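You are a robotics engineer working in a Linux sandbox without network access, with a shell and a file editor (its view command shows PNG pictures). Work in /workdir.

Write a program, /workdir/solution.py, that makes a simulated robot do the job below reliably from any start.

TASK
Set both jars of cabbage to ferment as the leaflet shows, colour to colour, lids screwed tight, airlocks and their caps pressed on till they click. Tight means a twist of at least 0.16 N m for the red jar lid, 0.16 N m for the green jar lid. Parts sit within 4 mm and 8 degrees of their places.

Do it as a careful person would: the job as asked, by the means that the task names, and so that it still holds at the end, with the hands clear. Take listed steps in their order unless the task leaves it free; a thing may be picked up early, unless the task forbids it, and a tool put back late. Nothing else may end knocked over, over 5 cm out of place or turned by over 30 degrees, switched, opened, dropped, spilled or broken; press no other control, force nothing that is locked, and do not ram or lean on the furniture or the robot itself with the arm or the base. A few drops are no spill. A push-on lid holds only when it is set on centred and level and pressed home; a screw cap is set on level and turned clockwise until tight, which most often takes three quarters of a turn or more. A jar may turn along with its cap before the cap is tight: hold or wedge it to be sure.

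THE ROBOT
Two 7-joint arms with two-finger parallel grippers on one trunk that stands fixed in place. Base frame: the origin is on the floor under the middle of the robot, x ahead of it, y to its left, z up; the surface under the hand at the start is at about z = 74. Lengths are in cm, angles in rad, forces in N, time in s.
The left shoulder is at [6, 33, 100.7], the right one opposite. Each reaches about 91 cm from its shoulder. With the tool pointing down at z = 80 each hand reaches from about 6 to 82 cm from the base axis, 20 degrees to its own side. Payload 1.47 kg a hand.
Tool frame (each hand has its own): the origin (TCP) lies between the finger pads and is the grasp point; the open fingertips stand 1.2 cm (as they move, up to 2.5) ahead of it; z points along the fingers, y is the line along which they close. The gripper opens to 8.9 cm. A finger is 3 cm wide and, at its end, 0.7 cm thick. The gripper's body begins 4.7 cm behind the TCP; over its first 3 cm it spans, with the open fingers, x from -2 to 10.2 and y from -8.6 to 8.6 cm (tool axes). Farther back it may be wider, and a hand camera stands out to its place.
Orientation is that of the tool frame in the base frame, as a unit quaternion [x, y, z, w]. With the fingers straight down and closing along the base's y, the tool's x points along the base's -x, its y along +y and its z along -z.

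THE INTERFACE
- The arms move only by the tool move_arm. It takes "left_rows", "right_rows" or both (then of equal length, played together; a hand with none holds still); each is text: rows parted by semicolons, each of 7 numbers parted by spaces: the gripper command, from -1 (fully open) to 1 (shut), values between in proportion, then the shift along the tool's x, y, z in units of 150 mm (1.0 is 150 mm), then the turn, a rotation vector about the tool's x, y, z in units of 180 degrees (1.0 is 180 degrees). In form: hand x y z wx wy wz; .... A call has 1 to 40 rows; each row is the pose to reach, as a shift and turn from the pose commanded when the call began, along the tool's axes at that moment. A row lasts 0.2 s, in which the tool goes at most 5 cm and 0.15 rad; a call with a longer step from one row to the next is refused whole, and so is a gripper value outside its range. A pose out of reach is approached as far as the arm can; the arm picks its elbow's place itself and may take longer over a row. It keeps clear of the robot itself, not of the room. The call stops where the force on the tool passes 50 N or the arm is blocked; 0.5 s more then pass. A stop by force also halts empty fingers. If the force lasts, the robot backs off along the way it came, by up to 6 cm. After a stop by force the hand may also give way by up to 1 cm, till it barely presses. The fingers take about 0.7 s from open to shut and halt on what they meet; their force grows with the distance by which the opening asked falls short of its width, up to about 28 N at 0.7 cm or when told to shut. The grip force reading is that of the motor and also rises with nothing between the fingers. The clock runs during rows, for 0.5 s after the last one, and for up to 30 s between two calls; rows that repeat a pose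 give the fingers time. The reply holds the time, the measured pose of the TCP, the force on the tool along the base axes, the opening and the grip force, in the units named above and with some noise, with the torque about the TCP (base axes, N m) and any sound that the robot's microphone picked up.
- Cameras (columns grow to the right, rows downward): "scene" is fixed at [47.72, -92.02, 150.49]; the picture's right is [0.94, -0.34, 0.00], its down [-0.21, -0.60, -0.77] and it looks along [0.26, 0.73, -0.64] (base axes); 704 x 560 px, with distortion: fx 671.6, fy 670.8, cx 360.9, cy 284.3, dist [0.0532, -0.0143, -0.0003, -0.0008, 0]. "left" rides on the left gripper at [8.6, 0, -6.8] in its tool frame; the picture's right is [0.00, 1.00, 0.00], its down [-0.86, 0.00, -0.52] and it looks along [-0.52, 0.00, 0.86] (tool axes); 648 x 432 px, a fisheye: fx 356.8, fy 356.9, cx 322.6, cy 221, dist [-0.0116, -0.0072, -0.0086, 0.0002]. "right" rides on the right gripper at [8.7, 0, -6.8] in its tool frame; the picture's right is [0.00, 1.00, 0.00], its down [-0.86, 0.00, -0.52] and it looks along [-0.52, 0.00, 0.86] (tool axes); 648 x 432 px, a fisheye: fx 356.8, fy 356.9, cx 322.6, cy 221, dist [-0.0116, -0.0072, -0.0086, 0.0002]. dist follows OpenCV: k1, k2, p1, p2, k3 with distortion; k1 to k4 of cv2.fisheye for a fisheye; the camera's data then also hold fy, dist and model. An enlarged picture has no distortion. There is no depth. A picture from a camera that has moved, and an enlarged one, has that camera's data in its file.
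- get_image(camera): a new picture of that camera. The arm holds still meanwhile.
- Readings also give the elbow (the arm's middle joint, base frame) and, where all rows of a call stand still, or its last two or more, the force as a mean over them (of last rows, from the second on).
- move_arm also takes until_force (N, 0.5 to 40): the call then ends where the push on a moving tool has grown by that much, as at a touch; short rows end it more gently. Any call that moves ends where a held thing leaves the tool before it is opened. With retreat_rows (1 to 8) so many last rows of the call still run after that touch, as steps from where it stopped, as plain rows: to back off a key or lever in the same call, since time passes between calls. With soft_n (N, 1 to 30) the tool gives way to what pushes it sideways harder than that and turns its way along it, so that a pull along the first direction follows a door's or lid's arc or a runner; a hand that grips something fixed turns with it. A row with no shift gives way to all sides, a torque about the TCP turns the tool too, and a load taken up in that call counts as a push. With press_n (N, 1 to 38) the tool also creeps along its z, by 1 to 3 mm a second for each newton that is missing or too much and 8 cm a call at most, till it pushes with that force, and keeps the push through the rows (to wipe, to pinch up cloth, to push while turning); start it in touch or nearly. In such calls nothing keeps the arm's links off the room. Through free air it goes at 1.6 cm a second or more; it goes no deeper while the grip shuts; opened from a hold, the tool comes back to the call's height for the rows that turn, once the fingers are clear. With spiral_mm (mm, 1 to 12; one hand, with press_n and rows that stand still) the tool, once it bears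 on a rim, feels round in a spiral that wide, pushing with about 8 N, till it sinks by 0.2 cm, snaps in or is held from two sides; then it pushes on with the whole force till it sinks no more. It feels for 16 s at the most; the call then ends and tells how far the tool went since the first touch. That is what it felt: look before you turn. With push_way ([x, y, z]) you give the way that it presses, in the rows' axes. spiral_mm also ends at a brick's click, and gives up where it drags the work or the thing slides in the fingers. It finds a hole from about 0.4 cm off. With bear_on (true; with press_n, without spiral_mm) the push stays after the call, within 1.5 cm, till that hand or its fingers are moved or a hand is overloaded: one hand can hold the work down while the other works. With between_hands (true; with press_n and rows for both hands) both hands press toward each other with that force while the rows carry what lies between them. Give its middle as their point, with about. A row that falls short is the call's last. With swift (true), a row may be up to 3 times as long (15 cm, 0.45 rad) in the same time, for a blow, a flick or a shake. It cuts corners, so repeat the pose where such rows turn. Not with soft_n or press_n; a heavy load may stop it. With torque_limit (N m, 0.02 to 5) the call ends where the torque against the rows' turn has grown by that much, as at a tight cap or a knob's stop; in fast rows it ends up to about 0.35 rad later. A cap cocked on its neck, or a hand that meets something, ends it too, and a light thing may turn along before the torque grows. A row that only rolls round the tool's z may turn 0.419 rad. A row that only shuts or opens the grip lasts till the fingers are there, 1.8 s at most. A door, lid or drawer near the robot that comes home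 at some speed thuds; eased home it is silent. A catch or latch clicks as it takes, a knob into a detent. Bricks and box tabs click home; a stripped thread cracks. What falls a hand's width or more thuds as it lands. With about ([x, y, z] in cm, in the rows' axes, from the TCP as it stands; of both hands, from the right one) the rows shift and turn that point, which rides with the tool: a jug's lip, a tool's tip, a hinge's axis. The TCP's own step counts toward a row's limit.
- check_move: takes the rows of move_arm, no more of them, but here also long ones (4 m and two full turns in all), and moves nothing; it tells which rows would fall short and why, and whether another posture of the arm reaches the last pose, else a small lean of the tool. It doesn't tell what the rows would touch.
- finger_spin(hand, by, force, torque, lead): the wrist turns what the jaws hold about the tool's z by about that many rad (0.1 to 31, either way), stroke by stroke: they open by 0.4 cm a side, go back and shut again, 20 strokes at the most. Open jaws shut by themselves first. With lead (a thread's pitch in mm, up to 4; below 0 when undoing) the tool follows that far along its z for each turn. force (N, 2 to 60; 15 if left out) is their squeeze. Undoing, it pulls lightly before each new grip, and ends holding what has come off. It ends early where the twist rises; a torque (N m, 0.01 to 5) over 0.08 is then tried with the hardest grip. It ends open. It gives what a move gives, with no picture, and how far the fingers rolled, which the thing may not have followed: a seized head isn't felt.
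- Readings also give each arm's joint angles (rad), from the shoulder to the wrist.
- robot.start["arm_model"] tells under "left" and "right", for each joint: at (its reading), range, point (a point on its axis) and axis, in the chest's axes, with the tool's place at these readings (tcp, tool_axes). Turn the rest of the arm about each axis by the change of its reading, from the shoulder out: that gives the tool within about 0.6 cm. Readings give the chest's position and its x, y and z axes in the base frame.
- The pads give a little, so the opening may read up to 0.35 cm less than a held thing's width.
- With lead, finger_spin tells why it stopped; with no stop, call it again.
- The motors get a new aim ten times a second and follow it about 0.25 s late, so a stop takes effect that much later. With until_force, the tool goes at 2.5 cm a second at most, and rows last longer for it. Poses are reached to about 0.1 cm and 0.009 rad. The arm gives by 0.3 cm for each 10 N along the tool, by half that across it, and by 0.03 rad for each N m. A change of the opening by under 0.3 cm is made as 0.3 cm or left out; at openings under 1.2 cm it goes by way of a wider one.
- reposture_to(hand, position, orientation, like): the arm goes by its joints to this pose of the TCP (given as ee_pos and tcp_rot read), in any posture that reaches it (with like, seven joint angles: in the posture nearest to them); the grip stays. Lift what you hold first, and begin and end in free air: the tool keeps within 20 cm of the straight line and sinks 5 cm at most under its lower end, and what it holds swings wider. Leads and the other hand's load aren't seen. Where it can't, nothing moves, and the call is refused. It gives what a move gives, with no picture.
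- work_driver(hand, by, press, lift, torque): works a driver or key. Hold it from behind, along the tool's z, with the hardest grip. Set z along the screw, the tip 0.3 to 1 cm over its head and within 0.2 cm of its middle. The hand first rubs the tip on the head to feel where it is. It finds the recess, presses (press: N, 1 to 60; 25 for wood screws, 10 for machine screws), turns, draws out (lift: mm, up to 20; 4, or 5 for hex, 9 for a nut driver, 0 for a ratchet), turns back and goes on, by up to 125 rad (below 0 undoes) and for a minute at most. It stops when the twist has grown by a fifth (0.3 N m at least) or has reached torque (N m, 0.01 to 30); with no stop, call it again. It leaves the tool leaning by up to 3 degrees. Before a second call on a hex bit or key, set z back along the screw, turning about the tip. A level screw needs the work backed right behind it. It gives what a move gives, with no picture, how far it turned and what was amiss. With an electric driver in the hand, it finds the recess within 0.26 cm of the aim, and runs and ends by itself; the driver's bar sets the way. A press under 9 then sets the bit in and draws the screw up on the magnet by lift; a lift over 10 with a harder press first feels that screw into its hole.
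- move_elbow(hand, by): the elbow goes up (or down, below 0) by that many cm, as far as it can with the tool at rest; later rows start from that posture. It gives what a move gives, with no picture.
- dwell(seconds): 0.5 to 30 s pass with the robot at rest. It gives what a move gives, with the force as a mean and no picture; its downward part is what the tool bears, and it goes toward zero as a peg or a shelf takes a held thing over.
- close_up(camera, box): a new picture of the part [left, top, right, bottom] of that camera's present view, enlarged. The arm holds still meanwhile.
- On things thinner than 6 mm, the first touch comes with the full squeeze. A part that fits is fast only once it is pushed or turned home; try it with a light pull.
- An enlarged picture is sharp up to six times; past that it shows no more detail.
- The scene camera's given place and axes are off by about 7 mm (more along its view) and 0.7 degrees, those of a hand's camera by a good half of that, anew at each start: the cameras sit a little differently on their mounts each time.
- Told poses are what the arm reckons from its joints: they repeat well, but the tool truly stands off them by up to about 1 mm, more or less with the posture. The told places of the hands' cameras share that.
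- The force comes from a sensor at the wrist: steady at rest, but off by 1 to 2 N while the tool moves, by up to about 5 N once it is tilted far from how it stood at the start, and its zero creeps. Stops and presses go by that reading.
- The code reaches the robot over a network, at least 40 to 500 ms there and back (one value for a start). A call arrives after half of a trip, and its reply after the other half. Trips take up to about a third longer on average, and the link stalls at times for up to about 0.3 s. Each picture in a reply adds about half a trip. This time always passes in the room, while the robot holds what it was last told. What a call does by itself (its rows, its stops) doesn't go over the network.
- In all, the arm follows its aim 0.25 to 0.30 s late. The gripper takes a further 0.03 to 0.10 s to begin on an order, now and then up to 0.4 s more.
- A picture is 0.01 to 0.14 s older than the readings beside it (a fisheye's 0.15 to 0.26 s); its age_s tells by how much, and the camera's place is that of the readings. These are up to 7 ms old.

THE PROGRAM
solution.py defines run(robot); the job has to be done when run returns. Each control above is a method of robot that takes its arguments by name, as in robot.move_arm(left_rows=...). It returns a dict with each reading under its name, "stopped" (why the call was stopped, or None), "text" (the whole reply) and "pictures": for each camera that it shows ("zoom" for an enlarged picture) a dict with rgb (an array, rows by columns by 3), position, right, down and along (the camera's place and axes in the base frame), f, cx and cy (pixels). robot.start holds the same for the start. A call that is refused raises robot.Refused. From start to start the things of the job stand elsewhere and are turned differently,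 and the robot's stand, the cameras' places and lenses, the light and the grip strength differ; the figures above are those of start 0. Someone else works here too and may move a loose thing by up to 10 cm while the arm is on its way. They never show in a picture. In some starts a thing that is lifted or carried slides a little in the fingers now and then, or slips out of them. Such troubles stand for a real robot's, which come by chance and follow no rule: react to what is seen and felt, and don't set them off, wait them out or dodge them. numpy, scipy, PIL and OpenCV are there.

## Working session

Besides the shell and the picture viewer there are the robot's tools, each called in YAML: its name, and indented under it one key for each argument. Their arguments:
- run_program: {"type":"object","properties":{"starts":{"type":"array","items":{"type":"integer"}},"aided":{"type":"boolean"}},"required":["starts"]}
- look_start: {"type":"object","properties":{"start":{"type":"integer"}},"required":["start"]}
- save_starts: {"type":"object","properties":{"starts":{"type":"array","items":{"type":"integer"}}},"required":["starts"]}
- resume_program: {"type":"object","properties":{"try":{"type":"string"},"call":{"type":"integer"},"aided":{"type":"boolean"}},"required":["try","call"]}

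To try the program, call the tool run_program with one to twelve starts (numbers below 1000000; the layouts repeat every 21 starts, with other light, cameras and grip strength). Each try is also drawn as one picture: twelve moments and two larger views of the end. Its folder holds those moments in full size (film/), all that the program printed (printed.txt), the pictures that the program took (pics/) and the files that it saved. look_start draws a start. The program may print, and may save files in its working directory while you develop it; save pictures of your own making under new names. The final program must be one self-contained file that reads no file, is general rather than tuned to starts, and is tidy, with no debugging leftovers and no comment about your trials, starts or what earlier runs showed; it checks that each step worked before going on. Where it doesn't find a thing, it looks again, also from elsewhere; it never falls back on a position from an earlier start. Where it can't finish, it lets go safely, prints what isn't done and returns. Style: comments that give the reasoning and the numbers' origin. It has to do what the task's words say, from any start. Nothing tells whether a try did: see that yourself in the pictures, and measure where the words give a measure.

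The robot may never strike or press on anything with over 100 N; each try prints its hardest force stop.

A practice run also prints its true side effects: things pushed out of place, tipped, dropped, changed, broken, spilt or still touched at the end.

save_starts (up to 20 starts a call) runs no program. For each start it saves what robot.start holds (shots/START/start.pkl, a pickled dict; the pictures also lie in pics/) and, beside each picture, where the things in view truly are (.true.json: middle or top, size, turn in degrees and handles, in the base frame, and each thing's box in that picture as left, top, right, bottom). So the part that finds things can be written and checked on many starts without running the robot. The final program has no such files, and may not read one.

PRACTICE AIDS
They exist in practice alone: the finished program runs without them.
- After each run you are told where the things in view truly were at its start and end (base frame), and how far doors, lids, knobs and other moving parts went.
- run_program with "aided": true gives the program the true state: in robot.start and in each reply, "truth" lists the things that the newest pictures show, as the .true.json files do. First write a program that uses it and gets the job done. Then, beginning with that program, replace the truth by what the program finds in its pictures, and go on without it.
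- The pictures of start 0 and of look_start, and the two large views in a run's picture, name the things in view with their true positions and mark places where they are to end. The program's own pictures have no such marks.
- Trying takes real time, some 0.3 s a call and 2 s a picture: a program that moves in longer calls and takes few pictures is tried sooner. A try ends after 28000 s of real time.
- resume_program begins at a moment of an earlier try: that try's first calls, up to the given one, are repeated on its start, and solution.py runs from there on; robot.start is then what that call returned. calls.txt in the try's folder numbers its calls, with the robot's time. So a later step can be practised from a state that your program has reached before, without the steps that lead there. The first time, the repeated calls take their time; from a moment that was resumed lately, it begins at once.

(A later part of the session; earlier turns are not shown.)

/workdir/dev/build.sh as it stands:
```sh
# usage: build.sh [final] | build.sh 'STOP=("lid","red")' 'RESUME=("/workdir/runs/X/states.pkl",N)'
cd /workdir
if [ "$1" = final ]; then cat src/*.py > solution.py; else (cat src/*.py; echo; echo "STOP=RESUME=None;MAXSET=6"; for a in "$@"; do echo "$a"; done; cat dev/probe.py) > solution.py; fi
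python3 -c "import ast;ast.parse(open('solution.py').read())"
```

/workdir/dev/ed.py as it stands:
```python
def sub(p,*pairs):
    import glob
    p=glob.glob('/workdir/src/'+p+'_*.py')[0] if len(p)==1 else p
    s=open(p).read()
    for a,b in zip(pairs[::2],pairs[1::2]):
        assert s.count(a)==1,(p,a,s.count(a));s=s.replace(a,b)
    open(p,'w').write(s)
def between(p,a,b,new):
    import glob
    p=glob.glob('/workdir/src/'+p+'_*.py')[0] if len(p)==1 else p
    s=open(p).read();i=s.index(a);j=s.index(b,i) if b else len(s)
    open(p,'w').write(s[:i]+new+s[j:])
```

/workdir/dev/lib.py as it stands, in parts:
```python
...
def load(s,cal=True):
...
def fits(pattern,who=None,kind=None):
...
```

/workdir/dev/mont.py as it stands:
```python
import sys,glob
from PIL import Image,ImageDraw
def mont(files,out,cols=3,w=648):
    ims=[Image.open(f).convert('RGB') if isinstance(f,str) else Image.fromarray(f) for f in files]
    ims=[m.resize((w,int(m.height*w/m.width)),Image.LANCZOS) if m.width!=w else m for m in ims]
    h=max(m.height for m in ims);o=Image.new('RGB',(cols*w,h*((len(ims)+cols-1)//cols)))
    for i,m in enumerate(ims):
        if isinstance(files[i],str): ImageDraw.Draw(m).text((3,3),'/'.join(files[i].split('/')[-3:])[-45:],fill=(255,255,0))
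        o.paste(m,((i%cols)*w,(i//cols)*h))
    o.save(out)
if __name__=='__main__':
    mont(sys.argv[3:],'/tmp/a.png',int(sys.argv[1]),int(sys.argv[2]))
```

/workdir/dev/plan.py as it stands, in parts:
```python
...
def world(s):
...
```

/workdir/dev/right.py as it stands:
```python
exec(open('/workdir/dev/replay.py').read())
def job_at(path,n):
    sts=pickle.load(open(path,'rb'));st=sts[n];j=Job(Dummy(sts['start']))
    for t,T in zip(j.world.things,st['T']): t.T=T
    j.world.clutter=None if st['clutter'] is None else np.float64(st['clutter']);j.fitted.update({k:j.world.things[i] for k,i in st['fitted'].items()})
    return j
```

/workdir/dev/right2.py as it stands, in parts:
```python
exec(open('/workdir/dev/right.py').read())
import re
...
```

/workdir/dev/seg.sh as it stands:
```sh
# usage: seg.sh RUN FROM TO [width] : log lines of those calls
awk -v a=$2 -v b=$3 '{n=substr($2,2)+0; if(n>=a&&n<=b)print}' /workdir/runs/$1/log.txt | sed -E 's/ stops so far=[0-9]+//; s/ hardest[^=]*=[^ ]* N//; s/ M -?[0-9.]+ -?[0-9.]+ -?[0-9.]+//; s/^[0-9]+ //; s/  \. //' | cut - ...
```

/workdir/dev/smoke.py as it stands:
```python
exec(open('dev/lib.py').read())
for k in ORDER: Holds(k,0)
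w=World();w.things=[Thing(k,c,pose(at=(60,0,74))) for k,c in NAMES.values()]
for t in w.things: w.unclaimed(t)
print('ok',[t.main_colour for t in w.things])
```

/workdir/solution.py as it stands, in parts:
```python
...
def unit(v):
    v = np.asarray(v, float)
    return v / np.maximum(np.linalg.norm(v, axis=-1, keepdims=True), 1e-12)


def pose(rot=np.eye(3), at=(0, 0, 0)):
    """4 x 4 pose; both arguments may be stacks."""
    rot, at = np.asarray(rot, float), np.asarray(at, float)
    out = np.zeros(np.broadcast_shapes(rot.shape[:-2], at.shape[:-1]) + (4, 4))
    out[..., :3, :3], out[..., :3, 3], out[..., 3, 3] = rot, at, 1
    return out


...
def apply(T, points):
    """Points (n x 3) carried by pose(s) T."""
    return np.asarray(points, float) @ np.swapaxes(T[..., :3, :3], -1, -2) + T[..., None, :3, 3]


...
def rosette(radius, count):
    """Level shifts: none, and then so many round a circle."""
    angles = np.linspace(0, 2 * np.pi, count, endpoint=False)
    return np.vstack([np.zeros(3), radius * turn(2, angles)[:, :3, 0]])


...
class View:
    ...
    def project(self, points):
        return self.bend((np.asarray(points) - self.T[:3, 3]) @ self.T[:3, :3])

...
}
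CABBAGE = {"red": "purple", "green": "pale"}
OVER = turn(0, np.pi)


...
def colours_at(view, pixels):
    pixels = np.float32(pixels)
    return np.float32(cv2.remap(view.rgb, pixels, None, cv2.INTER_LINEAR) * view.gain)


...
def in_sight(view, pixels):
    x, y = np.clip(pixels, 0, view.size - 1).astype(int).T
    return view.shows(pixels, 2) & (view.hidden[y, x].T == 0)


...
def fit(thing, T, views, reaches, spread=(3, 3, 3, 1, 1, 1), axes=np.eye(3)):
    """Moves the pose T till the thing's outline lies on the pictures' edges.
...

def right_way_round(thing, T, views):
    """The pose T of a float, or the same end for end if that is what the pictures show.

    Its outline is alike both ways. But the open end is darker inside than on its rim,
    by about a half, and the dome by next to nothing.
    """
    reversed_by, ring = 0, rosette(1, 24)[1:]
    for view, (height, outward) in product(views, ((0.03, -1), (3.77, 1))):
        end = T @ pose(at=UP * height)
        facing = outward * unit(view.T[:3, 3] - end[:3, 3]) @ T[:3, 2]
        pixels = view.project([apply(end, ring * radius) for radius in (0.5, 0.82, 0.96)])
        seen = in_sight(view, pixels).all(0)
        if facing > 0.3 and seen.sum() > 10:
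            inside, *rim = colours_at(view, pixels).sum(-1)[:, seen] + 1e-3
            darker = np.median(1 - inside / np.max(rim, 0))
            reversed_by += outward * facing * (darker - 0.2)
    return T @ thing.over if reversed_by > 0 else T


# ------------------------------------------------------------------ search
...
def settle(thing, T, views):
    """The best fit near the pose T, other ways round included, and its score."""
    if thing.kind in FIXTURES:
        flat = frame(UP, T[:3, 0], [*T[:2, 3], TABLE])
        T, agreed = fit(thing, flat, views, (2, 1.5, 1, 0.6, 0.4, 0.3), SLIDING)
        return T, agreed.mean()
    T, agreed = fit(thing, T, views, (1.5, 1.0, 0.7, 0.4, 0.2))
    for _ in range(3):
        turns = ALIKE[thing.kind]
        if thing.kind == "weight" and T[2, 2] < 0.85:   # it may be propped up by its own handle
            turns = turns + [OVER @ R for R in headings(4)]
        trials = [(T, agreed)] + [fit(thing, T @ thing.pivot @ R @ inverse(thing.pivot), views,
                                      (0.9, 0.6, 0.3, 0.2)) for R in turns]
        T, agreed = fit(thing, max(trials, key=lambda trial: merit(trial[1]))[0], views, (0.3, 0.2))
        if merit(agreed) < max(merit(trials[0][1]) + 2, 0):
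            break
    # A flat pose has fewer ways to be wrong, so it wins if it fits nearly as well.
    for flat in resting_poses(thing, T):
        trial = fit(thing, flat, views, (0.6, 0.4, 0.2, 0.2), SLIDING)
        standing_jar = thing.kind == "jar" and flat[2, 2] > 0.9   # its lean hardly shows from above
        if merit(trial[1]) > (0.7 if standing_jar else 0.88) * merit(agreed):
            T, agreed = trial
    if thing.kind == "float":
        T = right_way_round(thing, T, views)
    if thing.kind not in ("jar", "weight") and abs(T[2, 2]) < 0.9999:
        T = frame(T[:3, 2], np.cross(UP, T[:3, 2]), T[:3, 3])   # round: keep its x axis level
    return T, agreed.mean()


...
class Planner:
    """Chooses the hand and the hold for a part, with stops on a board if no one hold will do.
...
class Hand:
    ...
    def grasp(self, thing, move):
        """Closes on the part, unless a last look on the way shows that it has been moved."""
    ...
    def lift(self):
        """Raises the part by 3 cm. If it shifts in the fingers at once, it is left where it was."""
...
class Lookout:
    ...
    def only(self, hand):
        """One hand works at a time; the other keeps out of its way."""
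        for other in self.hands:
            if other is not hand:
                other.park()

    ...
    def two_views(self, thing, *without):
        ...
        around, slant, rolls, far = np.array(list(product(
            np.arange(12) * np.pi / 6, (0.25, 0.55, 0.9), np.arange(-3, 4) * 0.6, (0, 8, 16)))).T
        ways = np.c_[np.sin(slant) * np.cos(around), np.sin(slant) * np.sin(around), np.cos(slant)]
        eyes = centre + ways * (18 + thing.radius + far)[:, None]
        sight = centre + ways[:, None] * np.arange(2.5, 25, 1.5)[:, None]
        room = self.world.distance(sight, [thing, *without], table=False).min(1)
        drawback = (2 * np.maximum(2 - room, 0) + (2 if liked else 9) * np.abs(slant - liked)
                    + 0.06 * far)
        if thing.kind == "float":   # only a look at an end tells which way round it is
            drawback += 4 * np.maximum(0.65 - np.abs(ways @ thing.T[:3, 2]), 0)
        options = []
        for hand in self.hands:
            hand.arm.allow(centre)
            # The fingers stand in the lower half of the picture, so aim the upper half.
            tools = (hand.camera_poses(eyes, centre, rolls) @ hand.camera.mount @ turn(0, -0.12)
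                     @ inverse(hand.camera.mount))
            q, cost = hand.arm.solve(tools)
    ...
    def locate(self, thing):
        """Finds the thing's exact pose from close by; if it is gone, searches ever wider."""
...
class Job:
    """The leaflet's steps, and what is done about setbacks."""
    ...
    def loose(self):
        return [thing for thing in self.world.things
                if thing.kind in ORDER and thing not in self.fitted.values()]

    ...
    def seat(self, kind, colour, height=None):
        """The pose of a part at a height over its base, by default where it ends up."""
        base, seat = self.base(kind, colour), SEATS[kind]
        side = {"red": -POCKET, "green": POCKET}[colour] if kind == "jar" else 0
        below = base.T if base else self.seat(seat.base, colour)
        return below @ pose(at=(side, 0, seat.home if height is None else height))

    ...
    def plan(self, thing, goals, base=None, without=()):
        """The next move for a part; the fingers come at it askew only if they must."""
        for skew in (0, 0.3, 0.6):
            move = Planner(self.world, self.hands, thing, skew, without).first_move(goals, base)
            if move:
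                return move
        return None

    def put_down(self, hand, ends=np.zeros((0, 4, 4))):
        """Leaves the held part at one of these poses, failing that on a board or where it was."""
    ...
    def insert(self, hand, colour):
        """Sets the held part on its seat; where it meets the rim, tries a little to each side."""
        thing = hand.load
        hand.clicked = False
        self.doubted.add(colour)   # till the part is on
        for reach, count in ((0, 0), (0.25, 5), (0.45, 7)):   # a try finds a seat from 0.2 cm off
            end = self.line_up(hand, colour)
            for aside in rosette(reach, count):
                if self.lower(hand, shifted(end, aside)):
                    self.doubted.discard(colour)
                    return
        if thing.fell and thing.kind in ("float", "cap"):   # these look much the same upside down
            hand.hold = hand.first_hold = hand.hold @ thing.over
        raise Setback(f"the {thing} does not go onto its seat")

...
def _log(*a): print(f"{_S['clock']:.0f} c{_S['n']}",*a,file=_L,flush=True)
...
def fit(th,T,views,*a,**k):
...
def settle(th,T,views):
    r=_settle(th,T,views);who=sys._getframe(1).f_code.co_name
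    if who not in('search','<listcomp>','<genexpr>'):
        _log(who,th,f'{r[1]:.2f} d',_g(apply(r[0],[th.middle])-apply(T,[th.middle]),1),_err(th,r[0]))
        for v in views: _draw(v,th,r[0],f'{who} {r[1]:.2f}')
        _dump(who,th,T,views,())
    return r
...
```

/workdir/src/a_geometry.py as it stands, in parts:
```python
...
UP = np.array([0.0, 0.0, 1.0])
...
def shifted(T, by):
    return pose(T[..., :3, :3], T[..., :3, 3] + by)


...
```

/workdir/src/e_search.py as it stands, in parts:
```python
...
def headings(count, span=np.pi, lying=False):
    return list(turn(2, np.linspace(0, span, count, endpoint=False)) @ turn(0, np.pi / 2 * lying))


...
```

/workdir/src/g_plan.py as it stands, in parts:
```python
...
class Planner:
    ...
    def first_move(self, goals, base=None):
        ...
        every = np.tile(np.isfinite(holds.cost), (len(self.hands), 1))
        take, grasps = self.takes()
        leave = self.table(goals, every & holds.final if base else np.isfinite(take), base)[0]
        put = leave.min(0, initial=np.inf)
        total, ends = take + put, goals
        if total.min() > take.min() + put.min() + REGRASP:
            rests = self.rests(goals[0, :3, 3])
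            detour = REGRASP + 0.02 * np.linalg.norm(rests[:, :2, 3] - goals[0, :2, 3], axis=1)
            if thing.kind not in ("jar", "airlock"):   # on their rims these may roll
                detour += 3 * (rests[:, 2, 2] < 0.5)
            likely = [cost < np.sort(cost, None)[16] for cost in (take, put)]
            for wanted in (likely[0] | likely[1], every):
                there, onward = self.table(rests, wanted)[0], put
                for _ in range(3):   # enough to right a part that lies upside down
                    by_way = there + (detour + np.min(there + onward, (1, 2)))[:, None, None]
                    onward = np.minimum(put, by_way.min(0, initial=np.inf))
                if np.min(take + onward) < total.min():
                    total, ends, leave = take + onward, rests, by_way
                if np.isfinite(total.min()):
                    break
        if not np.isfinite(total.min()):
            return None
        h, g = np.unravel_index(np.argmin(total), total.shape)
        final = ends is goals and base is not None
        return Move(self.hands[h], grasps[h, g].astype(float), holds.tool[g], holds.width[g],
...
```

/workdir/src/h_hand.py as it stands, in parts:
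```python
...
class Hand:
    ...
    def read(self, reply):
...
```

```bash
cd /workdir && cat > /tmp/e.py <<'EOF'
exec(open('/workdir/dev/ed.py').read())
sub('g','''            if thing.kind not in ("jar", "airlock"):   # on their rims these may roll
                detour += 3 * (rests[:, 2, 2] < 0.5)
''','''            if thing.kind not in ("jar", "airlock"):
                # Lying, these may roll. Worse still if they have to fall the last bit, because
                # leaning fingertips, which reach 2.2 cm past the axis, meet the board first.
                lying, fall = rests[:, 2, 2] < 0.5, 2.45 - thing.pieces[0].radius
                detour += 3 * lying
                if fall > 0:
                    rests = np.vstack([rests, shifted(rests[lying], UP * fall)])
                    detour = np.r_[detour, detour[lying] + 1 + 3 * fall]
''')
EOF
python3 /tmp/e.py; python3 dev/smoke.py | tail -1; bash dev/build.sh 'RESUME=("/workdir/data/s1009.pkl",282)' 'MAXSET=8'; export OMP_NUM_THREADS=1; (timeout 540 python3 dev/right2.py weight:prop weight:lie > /tmp/r1.txt 2>&1 &  timeout 540 python3 dev/right2.py cap:inv float:inv > /tmp/r2.txt 2>&1; wait); cat /tmp/r1.txt /tmp/r2.txt
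```

```text
ok ['red', 'purple', 'pale', 'grey', 'grey', 'red', 'green', 'red', 'green', 'red', 'green', 'board', 'board', 'paper']
weight prop ok 29 of 32 median cost 15.7 144s ('109', 'red', [55.0, -10.0], [-4.0, -9.0]) ('113', 'red', [75.0, 5.0], [-8.0, 9.0]) ('114', 'green', [82.0, 15.0], [-22.0, 18.0])
weight lie ok 29 of 32 median cost 14.5 111s ('108', 'red', [81.0, 10.0], [-9.0, 13.0]) ('112', 'green', [79.0, -19.0], [26.0, 12.0]) ('115', 'green', [77.0, 12.0], [-3.0, 14.0])
cap inv ok 31 of 32 median cost 11.4 54s ('110', 'red', [73.0, -22.0], [8.0, 9.0])
float inv ok 32 of 32 median cost 13.7 50s
```

resume_program:
  try: "034_start1009"
  call: 282
  aided: true

```text
start 1009: the program ran to its end; ended at 904 s after 177 calls; force stops 0; side effects: none; picture: runs/037_start1009/film.png
truly, at the start (base frame, cm): jar stand middle [64.2, -2.8, 75.6], turned -89.0 degrees; red cabbage jar middle [49.2, 27.7, 82.4], turned -114.0 degrees; glass weight middle [78.5, 40.5, 75.5], turned 64.0 degrees; airlock float middle [64.5, 25.5, 77.5], turned -90.0 degrees; white cabbage jar middle [49.9, -4.1, 80.8], turned 104.0 degrees; glass weight middle [53.4, -14.1, 75.5], turned -9.0 degrees; airlock float middle [64.5, -33.5, 77.5], turned -90.0 degrees; red jar lid middle [66.3, -50.5, 75.3], turned 110.0 degrees; red airlock middle [47.6, 4.9, 75.6], turned 129.0 degrees; red airlock cap middle [67.2, -28.3, 76.3], turned -60.0 degrees; green jar lid middle [74.6, 17.6, 76.9], turned -4.0 degrees; green airlock middle [73.9, -10.0, 75.6], turned -75.0 degrees; green airlock cap middle [62.1, 40.9, 74.7], turned -178.0 degrees; fermenting set left board middle [63.5, 25.5, 74.8], turned -90.0 degrees; fermenting set right board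 middle [63.5, -33.5, 74.8], turned -90.0 degrees
truly, at the end (base frame, cm): jar stand middle [64.2, -2.8, 75.6], turned -90.0 degrees; red cabbage jar middle [64.2, 3.4, 82.0], turned -91.0 degrees; glass weight middle [64.2, -9.1, 87.0], turned -32.0 degrees; white cabbage jar middle [64.1, -9.0, 82.0], turned 89.0 degrees; glass weight middle [64.3, 3.4, 87.0], turned -1.0 degrees; red jar lid middle [64.2, 3.4, 88.8], turned -153.0 degrees; red airlock middle [64.2, 3.4, 92.6], turned 134.0 degrees; red airlock cap middle [64.2, 3.4, 95.8], turned -15.0 degrees; green jar lid middle [64.1, -9.0, 88.8], turned -31.0 degrees; green airlock middle [64.1, -9.0, 92.6], turned -67.0 degrees; green airlock cap middle [64.1, -9.0, 95.8], turned 80.0 degrees
Both jars are set up.
```

```bash
cd /workdir && cp -r src backup/src_037 && grep -v "  \. " runs/037_start1009/log.txt | sed -n '6,30p' | cut -c1-130; cd runs/037_start1009 && python3 /workdir/dev/mont.py 8 200 $(ls o0*.jpg | sed -n '7,22p')
```

```text
644 c302 locate float 0.84 d -0.1 0.1 -0.0 at 58.3 11.5 75.9 t180 err 0.03 -0.04 0.03 t180
644 c302 PLAN float right tilt 45 hold -135 w2.2 open 3.8 final False cost 13.7
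655 c307 grasp float 0.88 n28 d -0.02 -0.13 0.00 r0.1 at 58.3 11.3 75.9 t180 err 0.01 -0.16 0.04 t180
669 c315 measure_hold float 0.52 n14 d -0.03 -0.10 0.15 r0.1 at 54.5 -33.7 81.2 t90 err 0.03 -0.15 0.06 t90
677 c319 ==== STEP float red
681 c323 locate float 0.92 d -0.0 -0.0 -0.0 at 64.5 -33.6 77.5 t0 err 0.04 -0.13 0.04 t0
681 c323 PLAN float right tilt 7 hold 7 w2.2 open 3.8 final True cost 0.1
684 c325 grasp float 0.89 n30 d -0.02 -0.03 0.03 r0.0 at 64.5 -33.7 77.6 t0 err 0.02 -0.16 0.06 t0
697 c333 sight_base red airlock 0.72 n70 d 0.05 -0.33 0.05 r0.1 at 64.3 3.2 92.6 t0 err 0.05 -0.23 -0.01 t0
697 c335 measure_hold float 0.88 n22 d 0.07 -0.21 0.08 r0.1 at 60.2 9.2 99.0 t0 err 0.05 -0.19 0.01 t0
711 c341 sits dome 0.86 n26 d -0.09 -0.08 -0.39 r6.8 at 63.9 3.0 94.5 t4
720 c346 sits dome 0.69 n54 d -0.02 0.12 0.09 r2.4 at 64.2 3.3 95.0 t0
720 c346 ==== STEP float green
728 c351 locate float 0.90 d 0.0 0.4 -1.3 at 54.6 -33.1 76.7 t90 err 0.08 -0.22 0.08 t89
728 c351 PLAN float right tilt 45 hold -45 w2.2 open 3.8 final False cost 4.9
734 c353 grasp float 0.87 n34 d 0.04 0.02 0.08 r0.1 at 54.6 -33.1 76.8 t90 err 0.12 -0.20 0.16 t89
745 c361 measure_hold float 0.79 n21 d 0.03 -0.10 -0.13 r0.9 at 54.6 -26.7 80.4 t1 err 0.01 -0.00 0.15 t2
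753 c365 ==== STEP float green
759 c369 locate float 0.85 d -0.0 -0.3 -0.2 at 54.6 -26.8 77.5 t0 err 0.11 -0.23 0.04 t0
759 c369 PLAN float right tilt 0 hold 0 w2.2 open 3.8 final True cost 0.1
763 c371 grasp float 0.85 n31 d -0.02 0.03 0.03 r0.2 at 54.6 -26.8 77.6 t0 err 0.09 -0.21 0.06 t0
775 c379 sight_base green airlock 0.78 n71 d 0.02 -0.29 0.08 r6.0 at 64.2 -9.2 92.6 t0 err 0.12 -0.19 0.02 t0
775 c381 measure_hold float 0.93 n21 d -0.04 -0.18 0.03 r0.6 at 66.2 -17.0 98.9 t1 err 0.02 -0.14 -0.00 t1
791 c387 sits dome 0.39 n26 d -0.16 0.18 -0.25 r13.5 at 64.0 -9.1 94.7 t2
791 c387 ==== STEP cap red
```

View /tmp/a.png

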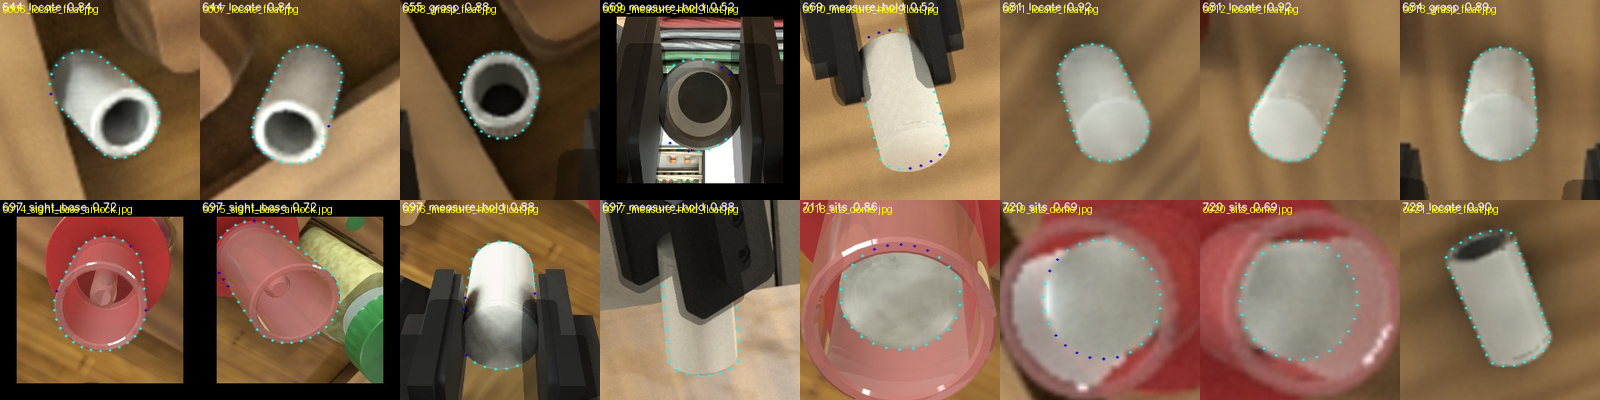

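```bash
cd /workdir && cat > dev/practice.py <<'EOF'

_rwr=right_way_round
def right_way_round(th,T,views):
    if BLIND and not _S.get('sb'): return T if T[2,2]>0 else T@th.over
    return _rwr(th,T,views)
_att=Job.attempt
def _att2(j,kind,colour):
    if kind=='cap' and colour not in _S.setdefault('turned',[]):
        _S['turned'].append(colour);th=[t for t in j.loose() if t.kind=='cap' and t.colour==colour][0]
        for _ in range(4):
            j.lookout.locate(th)
            m=j.plan(th,Planner(j.world,j.hands,th).rests(th.centre,3,[OVER]))
            j.lookout.only(m.hand);m.hand.grasp(th,m);m.hand.lift();j.put_down(m.hand,m.ends)
            if th.T[2,2]<-.9: break
        th.T=th.T@th.over;th.fell=True;_log('TURNED OVER',th)
    return _att(j,kind,colour)
Job.attempt=_att2
EOF
bash dev/build.sh 'RESUME=("/workdir/data/s1009.pkl",282)' 'MAXSET=8' 'BLIND=True' && cat dev/practice.py >> solution.py && python3 -c "import ast;ast.parse(open('solution.py').read())"
```

```text
(no output)
```

resume_program:
  try: "034_start1009"
  call: 282
  aided: true

```text
start 1009: the program ran to its end; ended at 1058 s after 236 calls; force stops 0; side effects: none; picture: runs/038_start1009/film.png
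truly, at the start (base frame, cm): jar stand middle [64.2, -2.8, 75.6], turned -89.0 degrees; red cabbage jar middle [49.2, 27.7, 82.4], turned -114.0 degrees; glass weight middle [78.5, 40.5, 75.5], turned 64.0 degrees; airlock float middle [64.5, 25.5, 77.5], turned -90.0 degrees; white cabbage jar middle [49.9, -4.1, 80.8], turned 104.0 degrees; glass weight middle [53.4, -14.1, 75.5], turned -9.0 degrees; airlock float middle [64.5, -33.5, 77.5], turned -90.0 degrees; red jar lid middle [66.3, -50.5, 75.3], turned 110.0 degrees; red airlock middle [47.6, 4.9, 75.6], turned 129.0 degrees; red airlock cap middle [67.2, -28.3, 76.3], turned -60.0 degrees; green jar lid middle [74.6, 17.6, 76.9], turned -4.0 degrees; green airlock middle [73.9, -10.0, 75.6], turned -75.0 degrees; green airlock cap middle [62.1, 40.9, 74.7], turned -178.0 degrees; fermenting set left board middle [63.5, 25.5, 74.8], turned -90.0 degrees; fermenting set right board middle [63.5, -33.5, 74.8], turned -90.0 degrees
truly, at the end (base frame, cm): jar stand middle [64.2, -2.8, 75.6], turned -90.0 degrees; red cabbage jar middle [64.2, 3.4, 82.0], turned -91.0 degrees; glass weight middle [64.2, -9.0, 87.0], turned -32.0 degrees; airlock float middle [64.2, -8.9, 93.1], turned 132.0 degrees; white cabbage jar middle [64.1, -9.0, 82.0], turned 89.0 degrees; glass weight middle [64.3, 3.4, 87.0], turned -1.0 degrees; red jar lid middle [64.2, 3.4, 88.8], turned -153.0 degrees; red airlock middle [64.2, 3.4, 92.6], turned 134.0 degrees; red airlock cap middle [67.2, -28.3, 76.3], turned -60.0 degrees; green jar lid middle [64.1, -9.0, 88.8], turned -31.0 degrees; green airlock middle [64.1, -9.0, 92.6], turned -67.0 degrees; green airlock cap middle [62.1, 40.9, 74.7], turned -178.0 degrees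; fermenting set right board middle [63.5, -33.5, 74.8], turned -90.0 degrees; fermenting set leaflet middle [93.0, -7.3, 87.3], turned -82.0 degrees; folded green t-shirt middle [59.1, -71.9, 79.2], turned -90.0 degrees; folded red t-shirt middle [60.0, -72.0, 75.0], turned -91.0 degrees
Setback: the float does not go onto its seat.
tion.py", line 2054, in _att2
    j.lookout.only(m.hand);m.hand.grasp(th,m);m.hand.lift();j.put_down(m.hand,m.ends)
                   ^^^^^^
AttributeError: 'NoneType' object has no attribute 'hand'
```

```bash
cd /workdir && grep -E "STEP|SETBACK|PLAN|LOOKOVER" runs/038_start1009/log.txt | cut -c1-110; bash dev/seg.sh 038_start1009 0 2000 | grep "un=3" | head -5; tail -2 runs/038_start1009/calls.txt; python3 - <<'EOF'
exec(open('/workdir/dev/ed.py').read())
sub('/workdir/dev/practice.py','''            m=j.plan(th,Planner(j.world,j.hands,th).rests(th.centre,3,[OVER]))
''','''            P=Planner(j.world,j.hands,th)
            m=j.plan(th,P.rests(th.centre,3,[OVER]) if th.T[2,2]<.5 else shifted(P.rests(th.centre,2,headings(12,2*np.pi,True)),UP*.55))
''')
EOF
```

```text
612 c283 ==== STEP float red
643 c302 PLAN float right tilt 7 hold 7 w2.2 open 3.8 final True cost 0.2
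874 c410 SETBACK the float does not go onto its seat
887 c419 ==== LOOKOVER red
896 c425 ==== STEP float red
902 c430 PLAN float left tilt 45 hold 135 w2.2 open 3.8 final False cost 13.6
934 c446 ==== STEP float red
943 c452 PLAN float right tilt 7 hold 7 w2.2 open 3.8 final True cost 0.1
980 c472 ==== STEP float green
989 c477 PLAN float right tilt 45 hold -45 w2.2 open 3.8 final False cost 4.9
1014 c491 ==== STEP float green
1019 c495 PLAN float right tilt 0 hold 0 w2.2 open 3.8 final True cost 0.1
1057 c518 PLAN red cap None
c320 r move 64.07 3.28 99.88 F -0.4 -0.1 0.9 w 2.11 un=3 stopped=FORCE
c322 r move 64.05 3.30 99.88 F -0.7 -0.2 0.7 w 2.11 un=3 stopped=FORCE
c332 r move 64.07 3.25 99.88 F -0.4 -0.1 0.6 w 2.11 un=3 stopped=FORCE
c334 r move 64.11 3.27 99.89 F -0.6 -0.3 0.8 w 2.11 un=3 stopped=FORCE
c337 r move 64.30 3.33 101.07 F -0.4 -0.1 0.2 w 2.11 un=3 stopped=FORCE
517 1057.1 s reposture_to
518 1057.7 s get_image
```

```bash
cd /workdir && cat > /tmp/t.py <<'EOF'
exec(open('/workdir/dev/right.py').read())
sts=pickle.load(open('runs/038_start1009/states.pkl','rb'));j=job_at('runs/038_start1009/states.pkl',491)
f=[t for t in j.loose() if t.kind=='float'][0];i=j.world.things.index(f);st=sts[491]
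st['T'][i]=j.seat('float','green');st['fitted']['float','green']=i
pickle.dump({'start':sts['start'],518:st},open('data/s1009b.pkl','wb'))
EOF
python3 /tmp/t.py && bash dev/build.sh 'RESUME=("/workdir/data/s1009b.pkl",518)' 'MAXSET=8' 'BLIND=False' && cat dev/practice.py >> solution.py && grep -c "UP\*.55" solution.py
```

```text
1
```

resume_program:
  try: "038_start1009"
  call: 518
  aided: true

```text
start 1009: the program ran to its end; ended at 1103 s after 24 calls; force stops 0; side effects: none; picture: runs/039_start1009/film.png
truly, at the start (base frame, cm): jar stand middle [64.2, -2.8, 75.6], turned -89.0 degrees; red cabbage jar middle [49.2, 27.7, 82.4], turned -114.0 degrees; glass weight middle [78.5, 40.5, 75.5], turned 64.0 degrees; airlock float middle [64.5, 25.5, 77.5], turned -90.0 degrees; white cabbage jar middle [49.9, -4.1, 80.8], turned 104.0 degrees; glass weight middle [53.4, -14.1, 75.5], turned -9.0 degrees; airlock float middle [64.5, -33.5, 77.5], turned -90.0 degrees; red jar lid middle [66.3, -50.5, 75.3], turned 110.0 degrees; red airlock middle [47.6, 4.9, 75.6], turned 129.0 degrees; red airlock cap middle [67.2, -28.3, 76.3], turned -60.0 degrees; green jar lid middle [74.6, 17.6, 76.9], turned -4.0 degrees; green airlock middle [73.9, -10.0, 75.6], turned -75.0 degrees; green airlock cap middle [62.1, 40.9, 74.7], turned -178.0 degrees; fermenting set left board middle [63.5, 25.5, 74.8], turned -90.0 degrees; fermenting set right board middle [63.5, -33.5, 74.8], turned -90.0 degrees
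truly, at the end (base frame, cm): jar stand middle [64.2, -2.8, 75.6], turned -90.0 degrees; red cabbage jar middle [64.2, 3.4, 82.0], turned -91.0 degrees; glass weight middle [64.2, -9.1, 87.0], turned -32.0 degrees; airlock float middle [55.6, -37.1, 77.5], turned 90.0 degrees; white cabbage jar middle [64.1, -9.0, 82.0], turned 89.0 degrees; glass weight middle [64.3, 3.4, 87.0], turned -1.0 degrees; airlock float middle [64.3, 3.5, 93.1], turned -56.0 degrees; red jar lid middle [64.2, 3.4, 88.8], turned -154.0 degrees; red airlock middle [64.2, 3.4, 92.6], turned 134.0 degrees; red airlock cap middle [62.7, -26.4, 77.5], turned -180.0 degrees; green jar lid middle [64.1, -9.0, 88.8], turned -31.0 degrees; green airlock middle [64.1, -9.0, 92.6], turned -67.0 degrees; green airlock cap middle [62.1, 40.9, 74.7], turned -178.0 degrees; fermenting set right board middle [63.5, -33.5, 74.8], turned -90.0 degrees; fermenting set leaflet middle [93.0, -7.3, 87.3], turned -82.0 degrees
tion.py", line 2055, in _att2
    j.lookout.only(m.hand);m.hand.grasp(th,m);m.hand.lift();j.put_down(m.hand,m.ends)
                   ^^^^^^
AttributeError: 'NoneType' object has no attribute 'hand'
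```

```bash
cd /workdir && bash dev/seg.sh 039_start1009 0 2000 | cut -c1-130; grep -E "sits dome|locate float" runs/038_start1009/log.txt | tail -5 | cut -c1-120; tail -1 runs/039_start1009/calls.txt; cd runs/039_start1009 && python3 /workdir/dev/mont.py 7 220 o0*.jpg
```

```text
c519 r dwel 66.40 -30.81 87.51 F -0.7 0.0 0.7 w 3.78
c520 r move 66.29 -30.80 87.51 F -0.5 -0.2 0.8 w 3.78
c522 r repo 67.68 -25.82 87.53 F -1.4 0.1 0.2 w 3.78
c523 locate red cap 0.94 d -0.0 -0.1 -0.0 at 67.2 -28.4 76.3 t0 err 0.04 -0.14 0.02 t0
c523 PLAN red cap right tilt 30 hold -30 w3.8 open 5.4 final False cost 1.2
c524 r move 67.70 -25.79 87.60 F -0.7 0.0 0.5 w 5.38
c525 r repo 68.37 -30.57 82.31 F -0.7 -0.2 1.2 w 5.38
c526 grasp red cap 0.91 n34 d -0.06 0.03 0.02 r0.0 at 67.2 -28.4 76.3 t0 err -0.02 -0.11 0.04 t0
c527 r move 67.51 -28.76 78.77 F -0.7 -0.3 1.2 w 5.38 un=6
c528 r move 67.49 -28.79 78.74 F -0.8 -0.3 1.3 w 3.82
c529 r move 67.38 -28.78 81.71 F -0.8 -0.3 1.0 w 3.82
c530 r repo 67.43 -28.76 87.72 F -0.9 -0.2 1.1 w 3.82
c531 r repo 63.56 -29.06 81.45 F -0.8 -0.3 1.0 w 3.82
c533 measure_hold red cap 0.59 n27 d 0.12 -0.18 -0.04 r0.1 at 63.7 -26.8 81.0 t90 err 0.08 -0.23 0.10 t90
c534 r move 63.40 -28.77 79.09 F -0.8 -0.2 1.3 w 3.82 un=4
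c535 r move 63.49 -28.78 78.11 F -1.0 -0.3 1.6 w 3.82 un=3 stopped=FORCE
c536 r move 63.49 -28.78 78.11 F -0.9 -0.2 1.2 w 5.42
c537 r move 63.50 -31.41 79.64 F -0.8 -0.1 1.0 w 5.42
c538 r repo 65.04 -35.58 84.66 F -0.9 -0.2 1.1 w 5.42
c540 r repo 65.01 -35.57 86.68 F -0.8 -0.1 0.9 w 5.42
c541 r repo 65.09 -25.90 89.04 F -0.7 -0.5 1.0 w 5.42
c542 locate red cap 0.89 d -0.8 0.0 -0.2 at 62.8 -26.5 77.5 t90 err 0.10 -0.12 0.01 t90
c542 PLAN red cap None
c542 Error Traceback (most recent call last):
  File "solution.py", line 2021, in reporting
    try: yield
         ^^^^^
  File "solution.py", line 1871, in carefully
    action(*arguments)
    ~~~~~~^^^^^^^^^^^^
  File "solution.py", line 2055, in _att2
    j.lookout.only(m.hand);m.hand.grasp(th,m);m.hand.lift();j.put_down(m.hand,m.ends)
                   ^^^^^^
AttributeError: 'NoneType' object has no attribute 'hand'

c542 END cpu 2
943 c452 locate float 0.88 d -0.0 -0.0 -0.0 at 64.6 -33.6 77.5 t0 err 0.07 -0.13 0.04 t0
980 c472 sits dome 0.73 n26 d -0.05 -0.02 -0.22 r1.4 at 64.2 3.2 94.7 t1
989 c477 locate float 0.87 d -0.0 0.2 -1.1 at 54.6 -33.4 76.7 t90 err 0.08 -0.29 0.08 t89
1019 c495 locate float 0.87 d -0.0 -0.2 -0.1 at 54.6 -26.8 77.5 t0 err 0.05 -0.21 0.04 t0
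1051 c513 sits dome 0.47 n26 d -0.08 0.09 -0.07 r7.6 at 64.1 -9.1 94.8 t1
542 1102.5 s get_image
```

View /tmp/a.png

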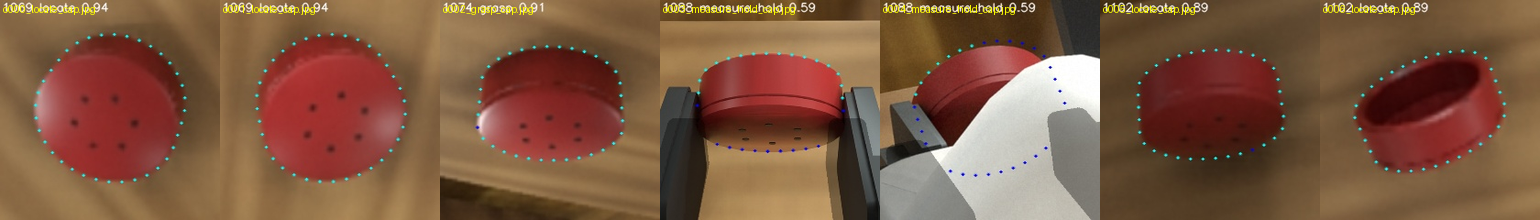

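```bash
cd /workdir && cat > /tmp/e.py <<'EOF'
exec(open('/workdir/dev/ed.py').read())
between('d','def right_way_round',None,'''def right_way_round(thing, T, views):
    """The pose T of a float or a cap, or the same end for end if that is what the pictures show.

    The outline is alike both ways. But the open end is darker inside than on its rim, which is
    0.3 cm wide, by about a half, and the domed end by next to nothing.
    """
    piece, reversed_by = thing.pieces[0], 0
    rings = [rosette(piece.radius - inward, 24)[1:] for inward in (0.6, 0.26, 0.12)]
    for view, (height, outward) in product(views, ((piece.low, -1), (piece.high - 0.13, 1))):
        end = T @ pose(at=UP * height)
        facing = outward * unit(view.T[:3, 3] - end[:3, 3]) @ T[:3, 2]
        pixels = view.project([apply(end, ring) for ring in rings])
        seen = in_sight(view, pixels).all(0)
        if facing > 0.3 and seen.sum() > 10:
            inside, *rim = colours_at(view, pixels).sum(-1)[:, seen] + 1e-3
            darker = np.median(1 - inside / np.max(rim, 0))
            reversed_by += outward * facing * (darker - 0.2)
    return T @ thing.over if reversed_by > 0 else T
''')
sub('e','''    if thing.kind == "float":
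        T = right''','''    if thing.kind in CUPS:
        T = right''')
sub('i','''        if thing.kind == "float":   # only''','''        if thing.kind in CUPS:   # only''')
sub('j','''        if thing.fell and thing.kind in ("float", "cap"):   # these look much the same upside down''','''        if thing.fell and thing.kind in CUPS:   # then it is upside down after all''')
sub('c','''CABBAGE = {"red": "purple", "green": "pale"}
''','''CABBAGE = {"red": "purple", "green": "pale"}
CUPS = ("float", "cap")   # open at the foot, and slightly domed on top
''')
EOF
python3 /tmp/e.py; cat >> dev/practice.py <<'EOF'
_table=Planner.table
def _tab(P,poses,wanted,base=None,**k):
    if base is None and not k and len(poses) and poses[:,2,2].max()<-.9: wanted=np.tile(np.isfinite(P.holds.cost),(2,1))
    return _table(P,poses,wanted,base,**k)
Planner.table=_tab
EOF
cat > dev/mouth2.py <<'EOF'
exec(open('/workdir/dev/lib.py').read())
def ends(thing,T,views,ins=(.6,.26,.12)):
    out=[];p=thing.pieces[0]
    for view,(h,sign) in product(views,((p.low,-1),(p.high-.13,1))):
        end=T@pose(at=UP*h);facing=sign*unit(view.T[:3,3]-end[:3,3])@end[:3,2]
        pixels=view.project([apply(end,rosette(p.radius-r,24)[1:]) for r in ins]);seen=in_sight(view,pixels).all(0)
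        if facing>0.3 and seen.sum()>10:
            inner,*rim=colours_at(view,pixels).sum(-1)[:,seen];out.append((sign*facing,np.median(1-inner/np.max(rim,0))))
    return out
R=[]
for pat in('023_*','025_*','028_*','030_*','033_*'):
    for d in fits(pat,'locate','cap'):
        T=fit(d['thing'],d['T'],d['views'],(.5,.3,.2,.12),[.3]*3+[.02]*3)
        if T[1].mean()>.5: R+=[e[1] for e in ends(d['thing'],T[0],d['views'])]
print(len(R),np.percentile(R,[0,1,10,50,90,99,100]))
for pat in sys.argv[1:]:
  for kind in CUPS:
    for d in fits(pat,'locate',kind):
        T,s=settle(d['thing'],d['T'],d['views'])
        if s>.5 and d['true']['tilt']>20: print(d['run'],d['n'],d['thing'],d['true']['tilt'],T[2,2].round(1),np.round(ends(d['thing'],T,d['views']),2).tolist())
EOF
python3 dev/mouth2.py '037_*' '038_*' '039_*'; python3 dev/smoke.py | tail -1 | cut -c1-20; bash dev/build.sh 'RESUME=("/workdir/data/s1009b.pkl",518)' 'MAXSET=8' 'BLIND=False' && cat dev/practice.py >> solution.py
```

```text
232 [-0.027 -0.018  0.004  0.031  0.056  0.08   0.087]
037_start1009 302 float 180 -1.0 [[-0.82, 0.65], [-0.82, 0.69]]
037_start1009 351 float 89 0.0 [[-0.4, 0.63], [0.64, -0.03]]
038_start1009 302 float 180 -1.0 [[-0.82, 0.64], [-0.82, 0.71]]
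038_start1009 430 float 180 -1.0 [[-0.82, 0.71], [-0.82, 0.67]]
038_start1009 477 float 89 0.0 [[-0.61, 0.54], [0.45, 0.01]]
039_start1009 542 red cap 90 -0.0 [[0.43, 0.05], [-0.4, 0.49]]
ok ['red', 'purple',
```

resume_program:
  try: "038_start1009"
  call: 518
  aided: true

```text
start 1009: the program ran to its end; ended at 1680 s after 324 calls; force stops 0; side effects: none; picture: runs/040_start1009/film.png
truly, at the start (base frame, cm): jar stand middle [64.2, -2.8, 75.6], turned -89.0 degrees; red cabbage jar middle [49.2, 27.7, 82.4], turned -114.0 degrees; glass weight middle [78.5, 40.5, 75.5], turned 64.0 degrees; airlock float middle [64.5, 25.5, 77.5], turned -90.0 degrees; white cabbage jar middle [49.9, -4.1, 80.8], turned 104.0 degrees; glass weight middle [53.4, -14.1, 75.5], turned -9.0 degrees; airlock float middle [64.5, -33.5, 77.5], turned -90.0 degrees; red jar lid middle [66.3, -50.5, 75.3], turned 110.0 degrees; red airlock middle [47.6, 4.9, 75.6], turned 129.0 degrees; red airlock cap middle [67.2, -28.3, 76.3], turned -60.0 degrees; green jar lid middle [74.6, 17.6, 76.9], turned -4.0 degrees; green airlock middle [73.9, -10.0, 75.6], turned -75.0 degrees; green airlock cap middle [62.1, 40.9, 74.7], turned -178.0 degrees; fermenting set left board middle [63.5, 25.5, 74.8], turned -90.0 degrees; fermenting set right board middle [63.5, -33.5, 74.8], turned -90.0 degrees
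truly, at the end (base frame, cm): jar stand middle [64.2, -2.8, 75.6], turned -90.0 degrees; red cabbage jar middle [64.2, 3.4, 82.0], turned -91.0 degrees; glass weight middle [64.2, -9.1, 87.0], turned -32.0 degrees; airlock float middle [55.6, -37.1, 77.5], turned 90.0 degrees; white cabbage jar middle [64.2, -9.0, 82.0], turned 89.0 degrees; glass weight middle [64.3, 3.4, 87.0], turned -1.0 degrees; red jar lid middle [64.2, 3.4, 88.8], turned -154.0 degrees; red airlock middle [64.2, 3.4, 92.6], turned 134.0 degrees; red airlock cap middle [64.2, 3.4, 95.8], turned 122.0 degrees; green jar lid middle [64.2, -9.0, 88.8], turned -31.0 degrees; green airlock middle [64.2, -9.0, 92.6], turned -66.0 degrees; green airlock cap middle [64.2, -9.0, 95.8], turned -180.0 degrees
Setback: the red cap does not go onto its seat.
Setback: the red cap has slid too far in the fingers.
Setback: the green cap slipped out of the fingers.
Both jars are set up.
```

```bash
cd /workdir && grep -v "  \. " runs/040_start1009/log.txt | grep -v " grasp " | cut -c1-118; python3 dev/mouth2.py '040_*'
```

```text
1069 c523 locate red cap 0.93 d -0.0 -0.1 -0.0 at 67.2 -28.4 76.3 t0 err 0.04 -0.14 0.02 t0
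1069 c523 PLAN red cap right tilt 30 hold -30 w3.8 open 5.4 final False cost 1.2
1086 c533 measure_hold red cap 0.61 n28 d 0.10 -0.14 0.08 r0.3 at 63.6 -26.7 81.2 t90 err 0.15 -0.22 0.17 t89
1102 c541 locate red cap 0.85 d 0.5 0.0 -0.3 at 64.2 -26.6 77.5 t90 err 0.07 -0.19 0.01 t90
1102 c541 PLAN red cap right tilt 0 hold 90 w3.8 open 5.4 final False cost 11.1
1118 c549 measure_hold red cap 0.90 n24 d -0.13 -0.18 -0.03 r0.2 at 59.4 -26.8 81.0 t90 err 0.04 -0.24 0.02 t90
1132 c557 locate red cap 0.89 d 0.0 0.8 -0.0 at 59.6 -25.8 77.5 t90 err 0.08 -0.21 0.01 t90
1132 c557 PLAN red cap right tilt 0 hold 90 w3.8 open 5.4 final False cost 11.0
1144 c565 measure_hold red cap 0.89 n24 d -0.06 -0.21 -0.00 r0.4 at 59.6 -26.8 81.0 t90 err 0.07 -0.18 0.01 t90
1162 c574 locate red cap 0.92 d 0.1 0.0 -0.0 at 59.6 -26.5 77.5 t90 err 0.11 -0.20 0.01 t90
1162 c574 PLAN red cap right tilt 0 hold 90 w3.8 open 5.4 final False cost 11.0
1175 c582 measure_hold red cap 0.90 n24 d -0.09 -0.21 -0.02 r0.3 at 59.4 -26.8 81.0 t90 err 0.03 -0.19 0.01 t90
1184 c586 TURNED OVER red cap
1184 c586 ==== STEP cap red
1190 c590 locate red cap 0.89 d -0.1 0.0 -0.0 at 59.5 -26.6 77.5 t90 err -0.06 -0.18 0.01 t90
1190 c590 PLAN red cap right tilt 0 hold -90 w3.8 open 5.4 final True cost 1.4
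1203 c596 REFUSED reposture_to {'like': '1.03 0.89 0.00 0.97 -1.49 1.84 -1.27', 'position': '59.69 5.89 110.70'}
1222 c602 sight_base red airlock 0.90 n44 d -0.02 0.12 0.05 r1.5 at 64.3 3.3 92.6 t0 err 0.08 -0.06 -0.01 t0
1222 c604 measure_hold red cap 0.98 n24 d 0.06 -0.06 0.08 r0.6 at 68.4 3.2 99.7 t1 err 0.07 -0.13 0.17 t180
1245 c614 sight_base red airlock 0.88 n43 d -0.01 0.02 0.05 r0.6 at 64.3 3.4 92.6 t0 err 0.08 -0.04 -0.01 t0
1245 c616 measure_hold red cap 0.98 n24 d 0.05 -0.07 0.05 r0.5 at 64.3 5.3 102.5 t0 err 0.06 -0.11 0.15 t179
1317 c654 sight_base red airlock 0.87 n45 d 0.07 -0.03 0.05 r2.7 at 64.3 3.3 92.6 t0 err 0.15 -0.07 -0.01 t0
1317 c656 measure_hold red cap 0.94 n22 d -0.09 0.10 0.07 r0.6 at 62.1 -2.5 97.7 t1 err 0.14 -0.09 0.16 t179
1404 c700 SETBACK the red cap does not go onto its seat
1409 c702 REFUSED reposture_to {'like': '-0.01 0.30 0.00 1.53 -0.00 1.30 -0.01', 'position': '62.55 -33.57 101.26'}
1424 c707 measure_hold red cap 0.94 n22 d 0.17 -0.19 0.33 r0.2 at 63.7 -33.7 80.8 t90 err -0.09 -0.22 -0.06 t92
1432 c711 ==== LOOKOVER red
1443 c717 sits red lid 0.63 n137 d 0.09 -0.12 -0.01 r2.8 at 64.3 3.4 88.8 t0 err 0.09 -0.02 0.01 t0
1443 c717 ==== STEP cap red
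1451 c722 locate red cap 0.88 d 0.0 -0.2 -0.1 at 63.6 -33.9 77.5 t90 err 0.13 -0.20 0.01 t90
1451 c722 PLAN red cap right tilt 0 hold 90 w3.8 open 5.4 final True cost 1.7
1475 c733 sight_base red airlock 0.86 n44 d -0.14 -0.12 0.07 r2.8 at 64.2 3.2 92.6 t0 err 0.01 -0.19 0.01 t0
1475 c735 measure_hold red cap 0.61 n22 d -0.36 -0.01 0.32 r11.7 at 59.9 7.4 97.9 t11 err -0.45 0.10 0.43 t0
1486 c739 sight_base red airlock 0.86 n55 d 0.03 -0.03 0.04 r0.8 at 64.2 3.2 92.6 t0 err 0.04 -0.22 -0.02 t0
1486 c741 measure_hold red cap 0.75 n23 d -0.05 -0.21 -0.02 r0.1 at 58.5 -0.9 97.3 t11 err -0.06 -0.18 0.09 t12
1486 c741 SETBACK the red cap has slid too far in the fingers
1498 c747 measure_hold red cap 0.86 n23 d -0.06 -0.24 0.04 r0.3 at 63.6 -33.9 80.6 t90 err 0.07 -0.23 0.02 t90
1506 c751 ==== LOOKOVER red
1517 c758 sits red lid 0.47 n137 d 0.12 -0.12 -0.01 r3.4 at 64.3 3.4 88.8 t0 err 0.11 -0.02 0.01 t0
1517 c758 ==== STEP cap red
1527 c763 locate red cap 0.88 d 0.1 0.1 -0.0 at 63.7 -33.8 77.5 t90 err 0.10 -0.11 0.01 t90
1527 c763 PLAN red cap right tilt 0 hold 90 w3.8 open 5.4 final True cost 1.6
1553 c774 sight_base red airlock 0.88 n46 d -0.08 0.04 0.09 r2.2 at 64.2 3.2 92.6 t0 err -0.04 -0.18 0.03 t0
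1553 c776 measure_hold red cap 0.70 n24 d -0.03 -0.20 -0.30 r1.3 at 58.3 -3.0 97.3 t1 err -0.02 -0.23 -0.01 t4
1574 c786 sits red cap 0.81 n34 d 0.03 -0.03 0.14 r2.7 at 64.2 3.2 95.9 t0 err -0.01 -0.21 0.06 t0
1584 c792 locate green cap 0.91 d -0.0 -0.0 -0.0 at 62.2 40.9 74.7 t0 err 0.06 -0.04 0.02 t0
1584 c792 PLAN green cap left tilt 30 hold -30 w3.8 open 5.4 final False cost 1.1
1598 c799 REFUSED reposture_to {'like': '1.00 0.94 -0.00 0.87 -1.09 0.96 1.50', 'position': '61.15 -26.59 101.45'}
1612 c804 measure_hold green cap 0.76 n35 d 1.37 -0.03 -4.43 r26.8 at 65.0 -26.6 77.0 t63 err -0.28 0.63 0.70 t0
1618 c806 SETBACK the green cap slipped out of the fingers
1621 c808 ==== STEP cap green
1631 c814 locate green cap 0.92 d 0.4 -0.6 -0.6 at 65.4 -27.3 76.3 t0 err 0.08 -0.07 0.02 t0
1631 c814 PLAN green cap right tilt 15 hold -15 w3.8 open 5.4 final True cost 0.4
1651 c824 sight_base green airlock 0.89 n57 d -0.07 -0.32 0.09 r9.0 at 64.1 -9.2 92.6 t0 err 0.03 -0.22 0.03 t0
1651 c826 measure_hold green cap 0.81 n28 d -0.09 -0.07 0.04 r0.3 at 58.1 -13.0 97.7 t0 err -0.08 -0.12 0.09 t0
1676 c838 sits green cap 0.85 n34 d 0.00 0.02 0.09 r1.1 at 64.1 -9.2 95.8 t1 err -0.08 -0.20 0.01 t0
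1679 c839 END cpu 18
232 [-0.027 -0.018  0.004  0.031  0.056  0.08   0.087]
040_start1009 541 red cap 90 -0.0 [[0.5, 0.08], [-0.41, 0.55]]
040_start1009 557 red cap 90 -0.0 [[0.5, 0.05], [0.36, 0.04]]
040_start1009 574 red cap 90 -0.0 [[-0.66, 0.6], [0.66, 0.06]]
040_start1009 590 red cap 90 0.0 []
040_start1009 722 red cap 90 -0.0 [[0.5, 0.05], [0.36, 0.05]]
040_start1009 763 red cap 90 -0.0 [[0.37, 0.07]]
```

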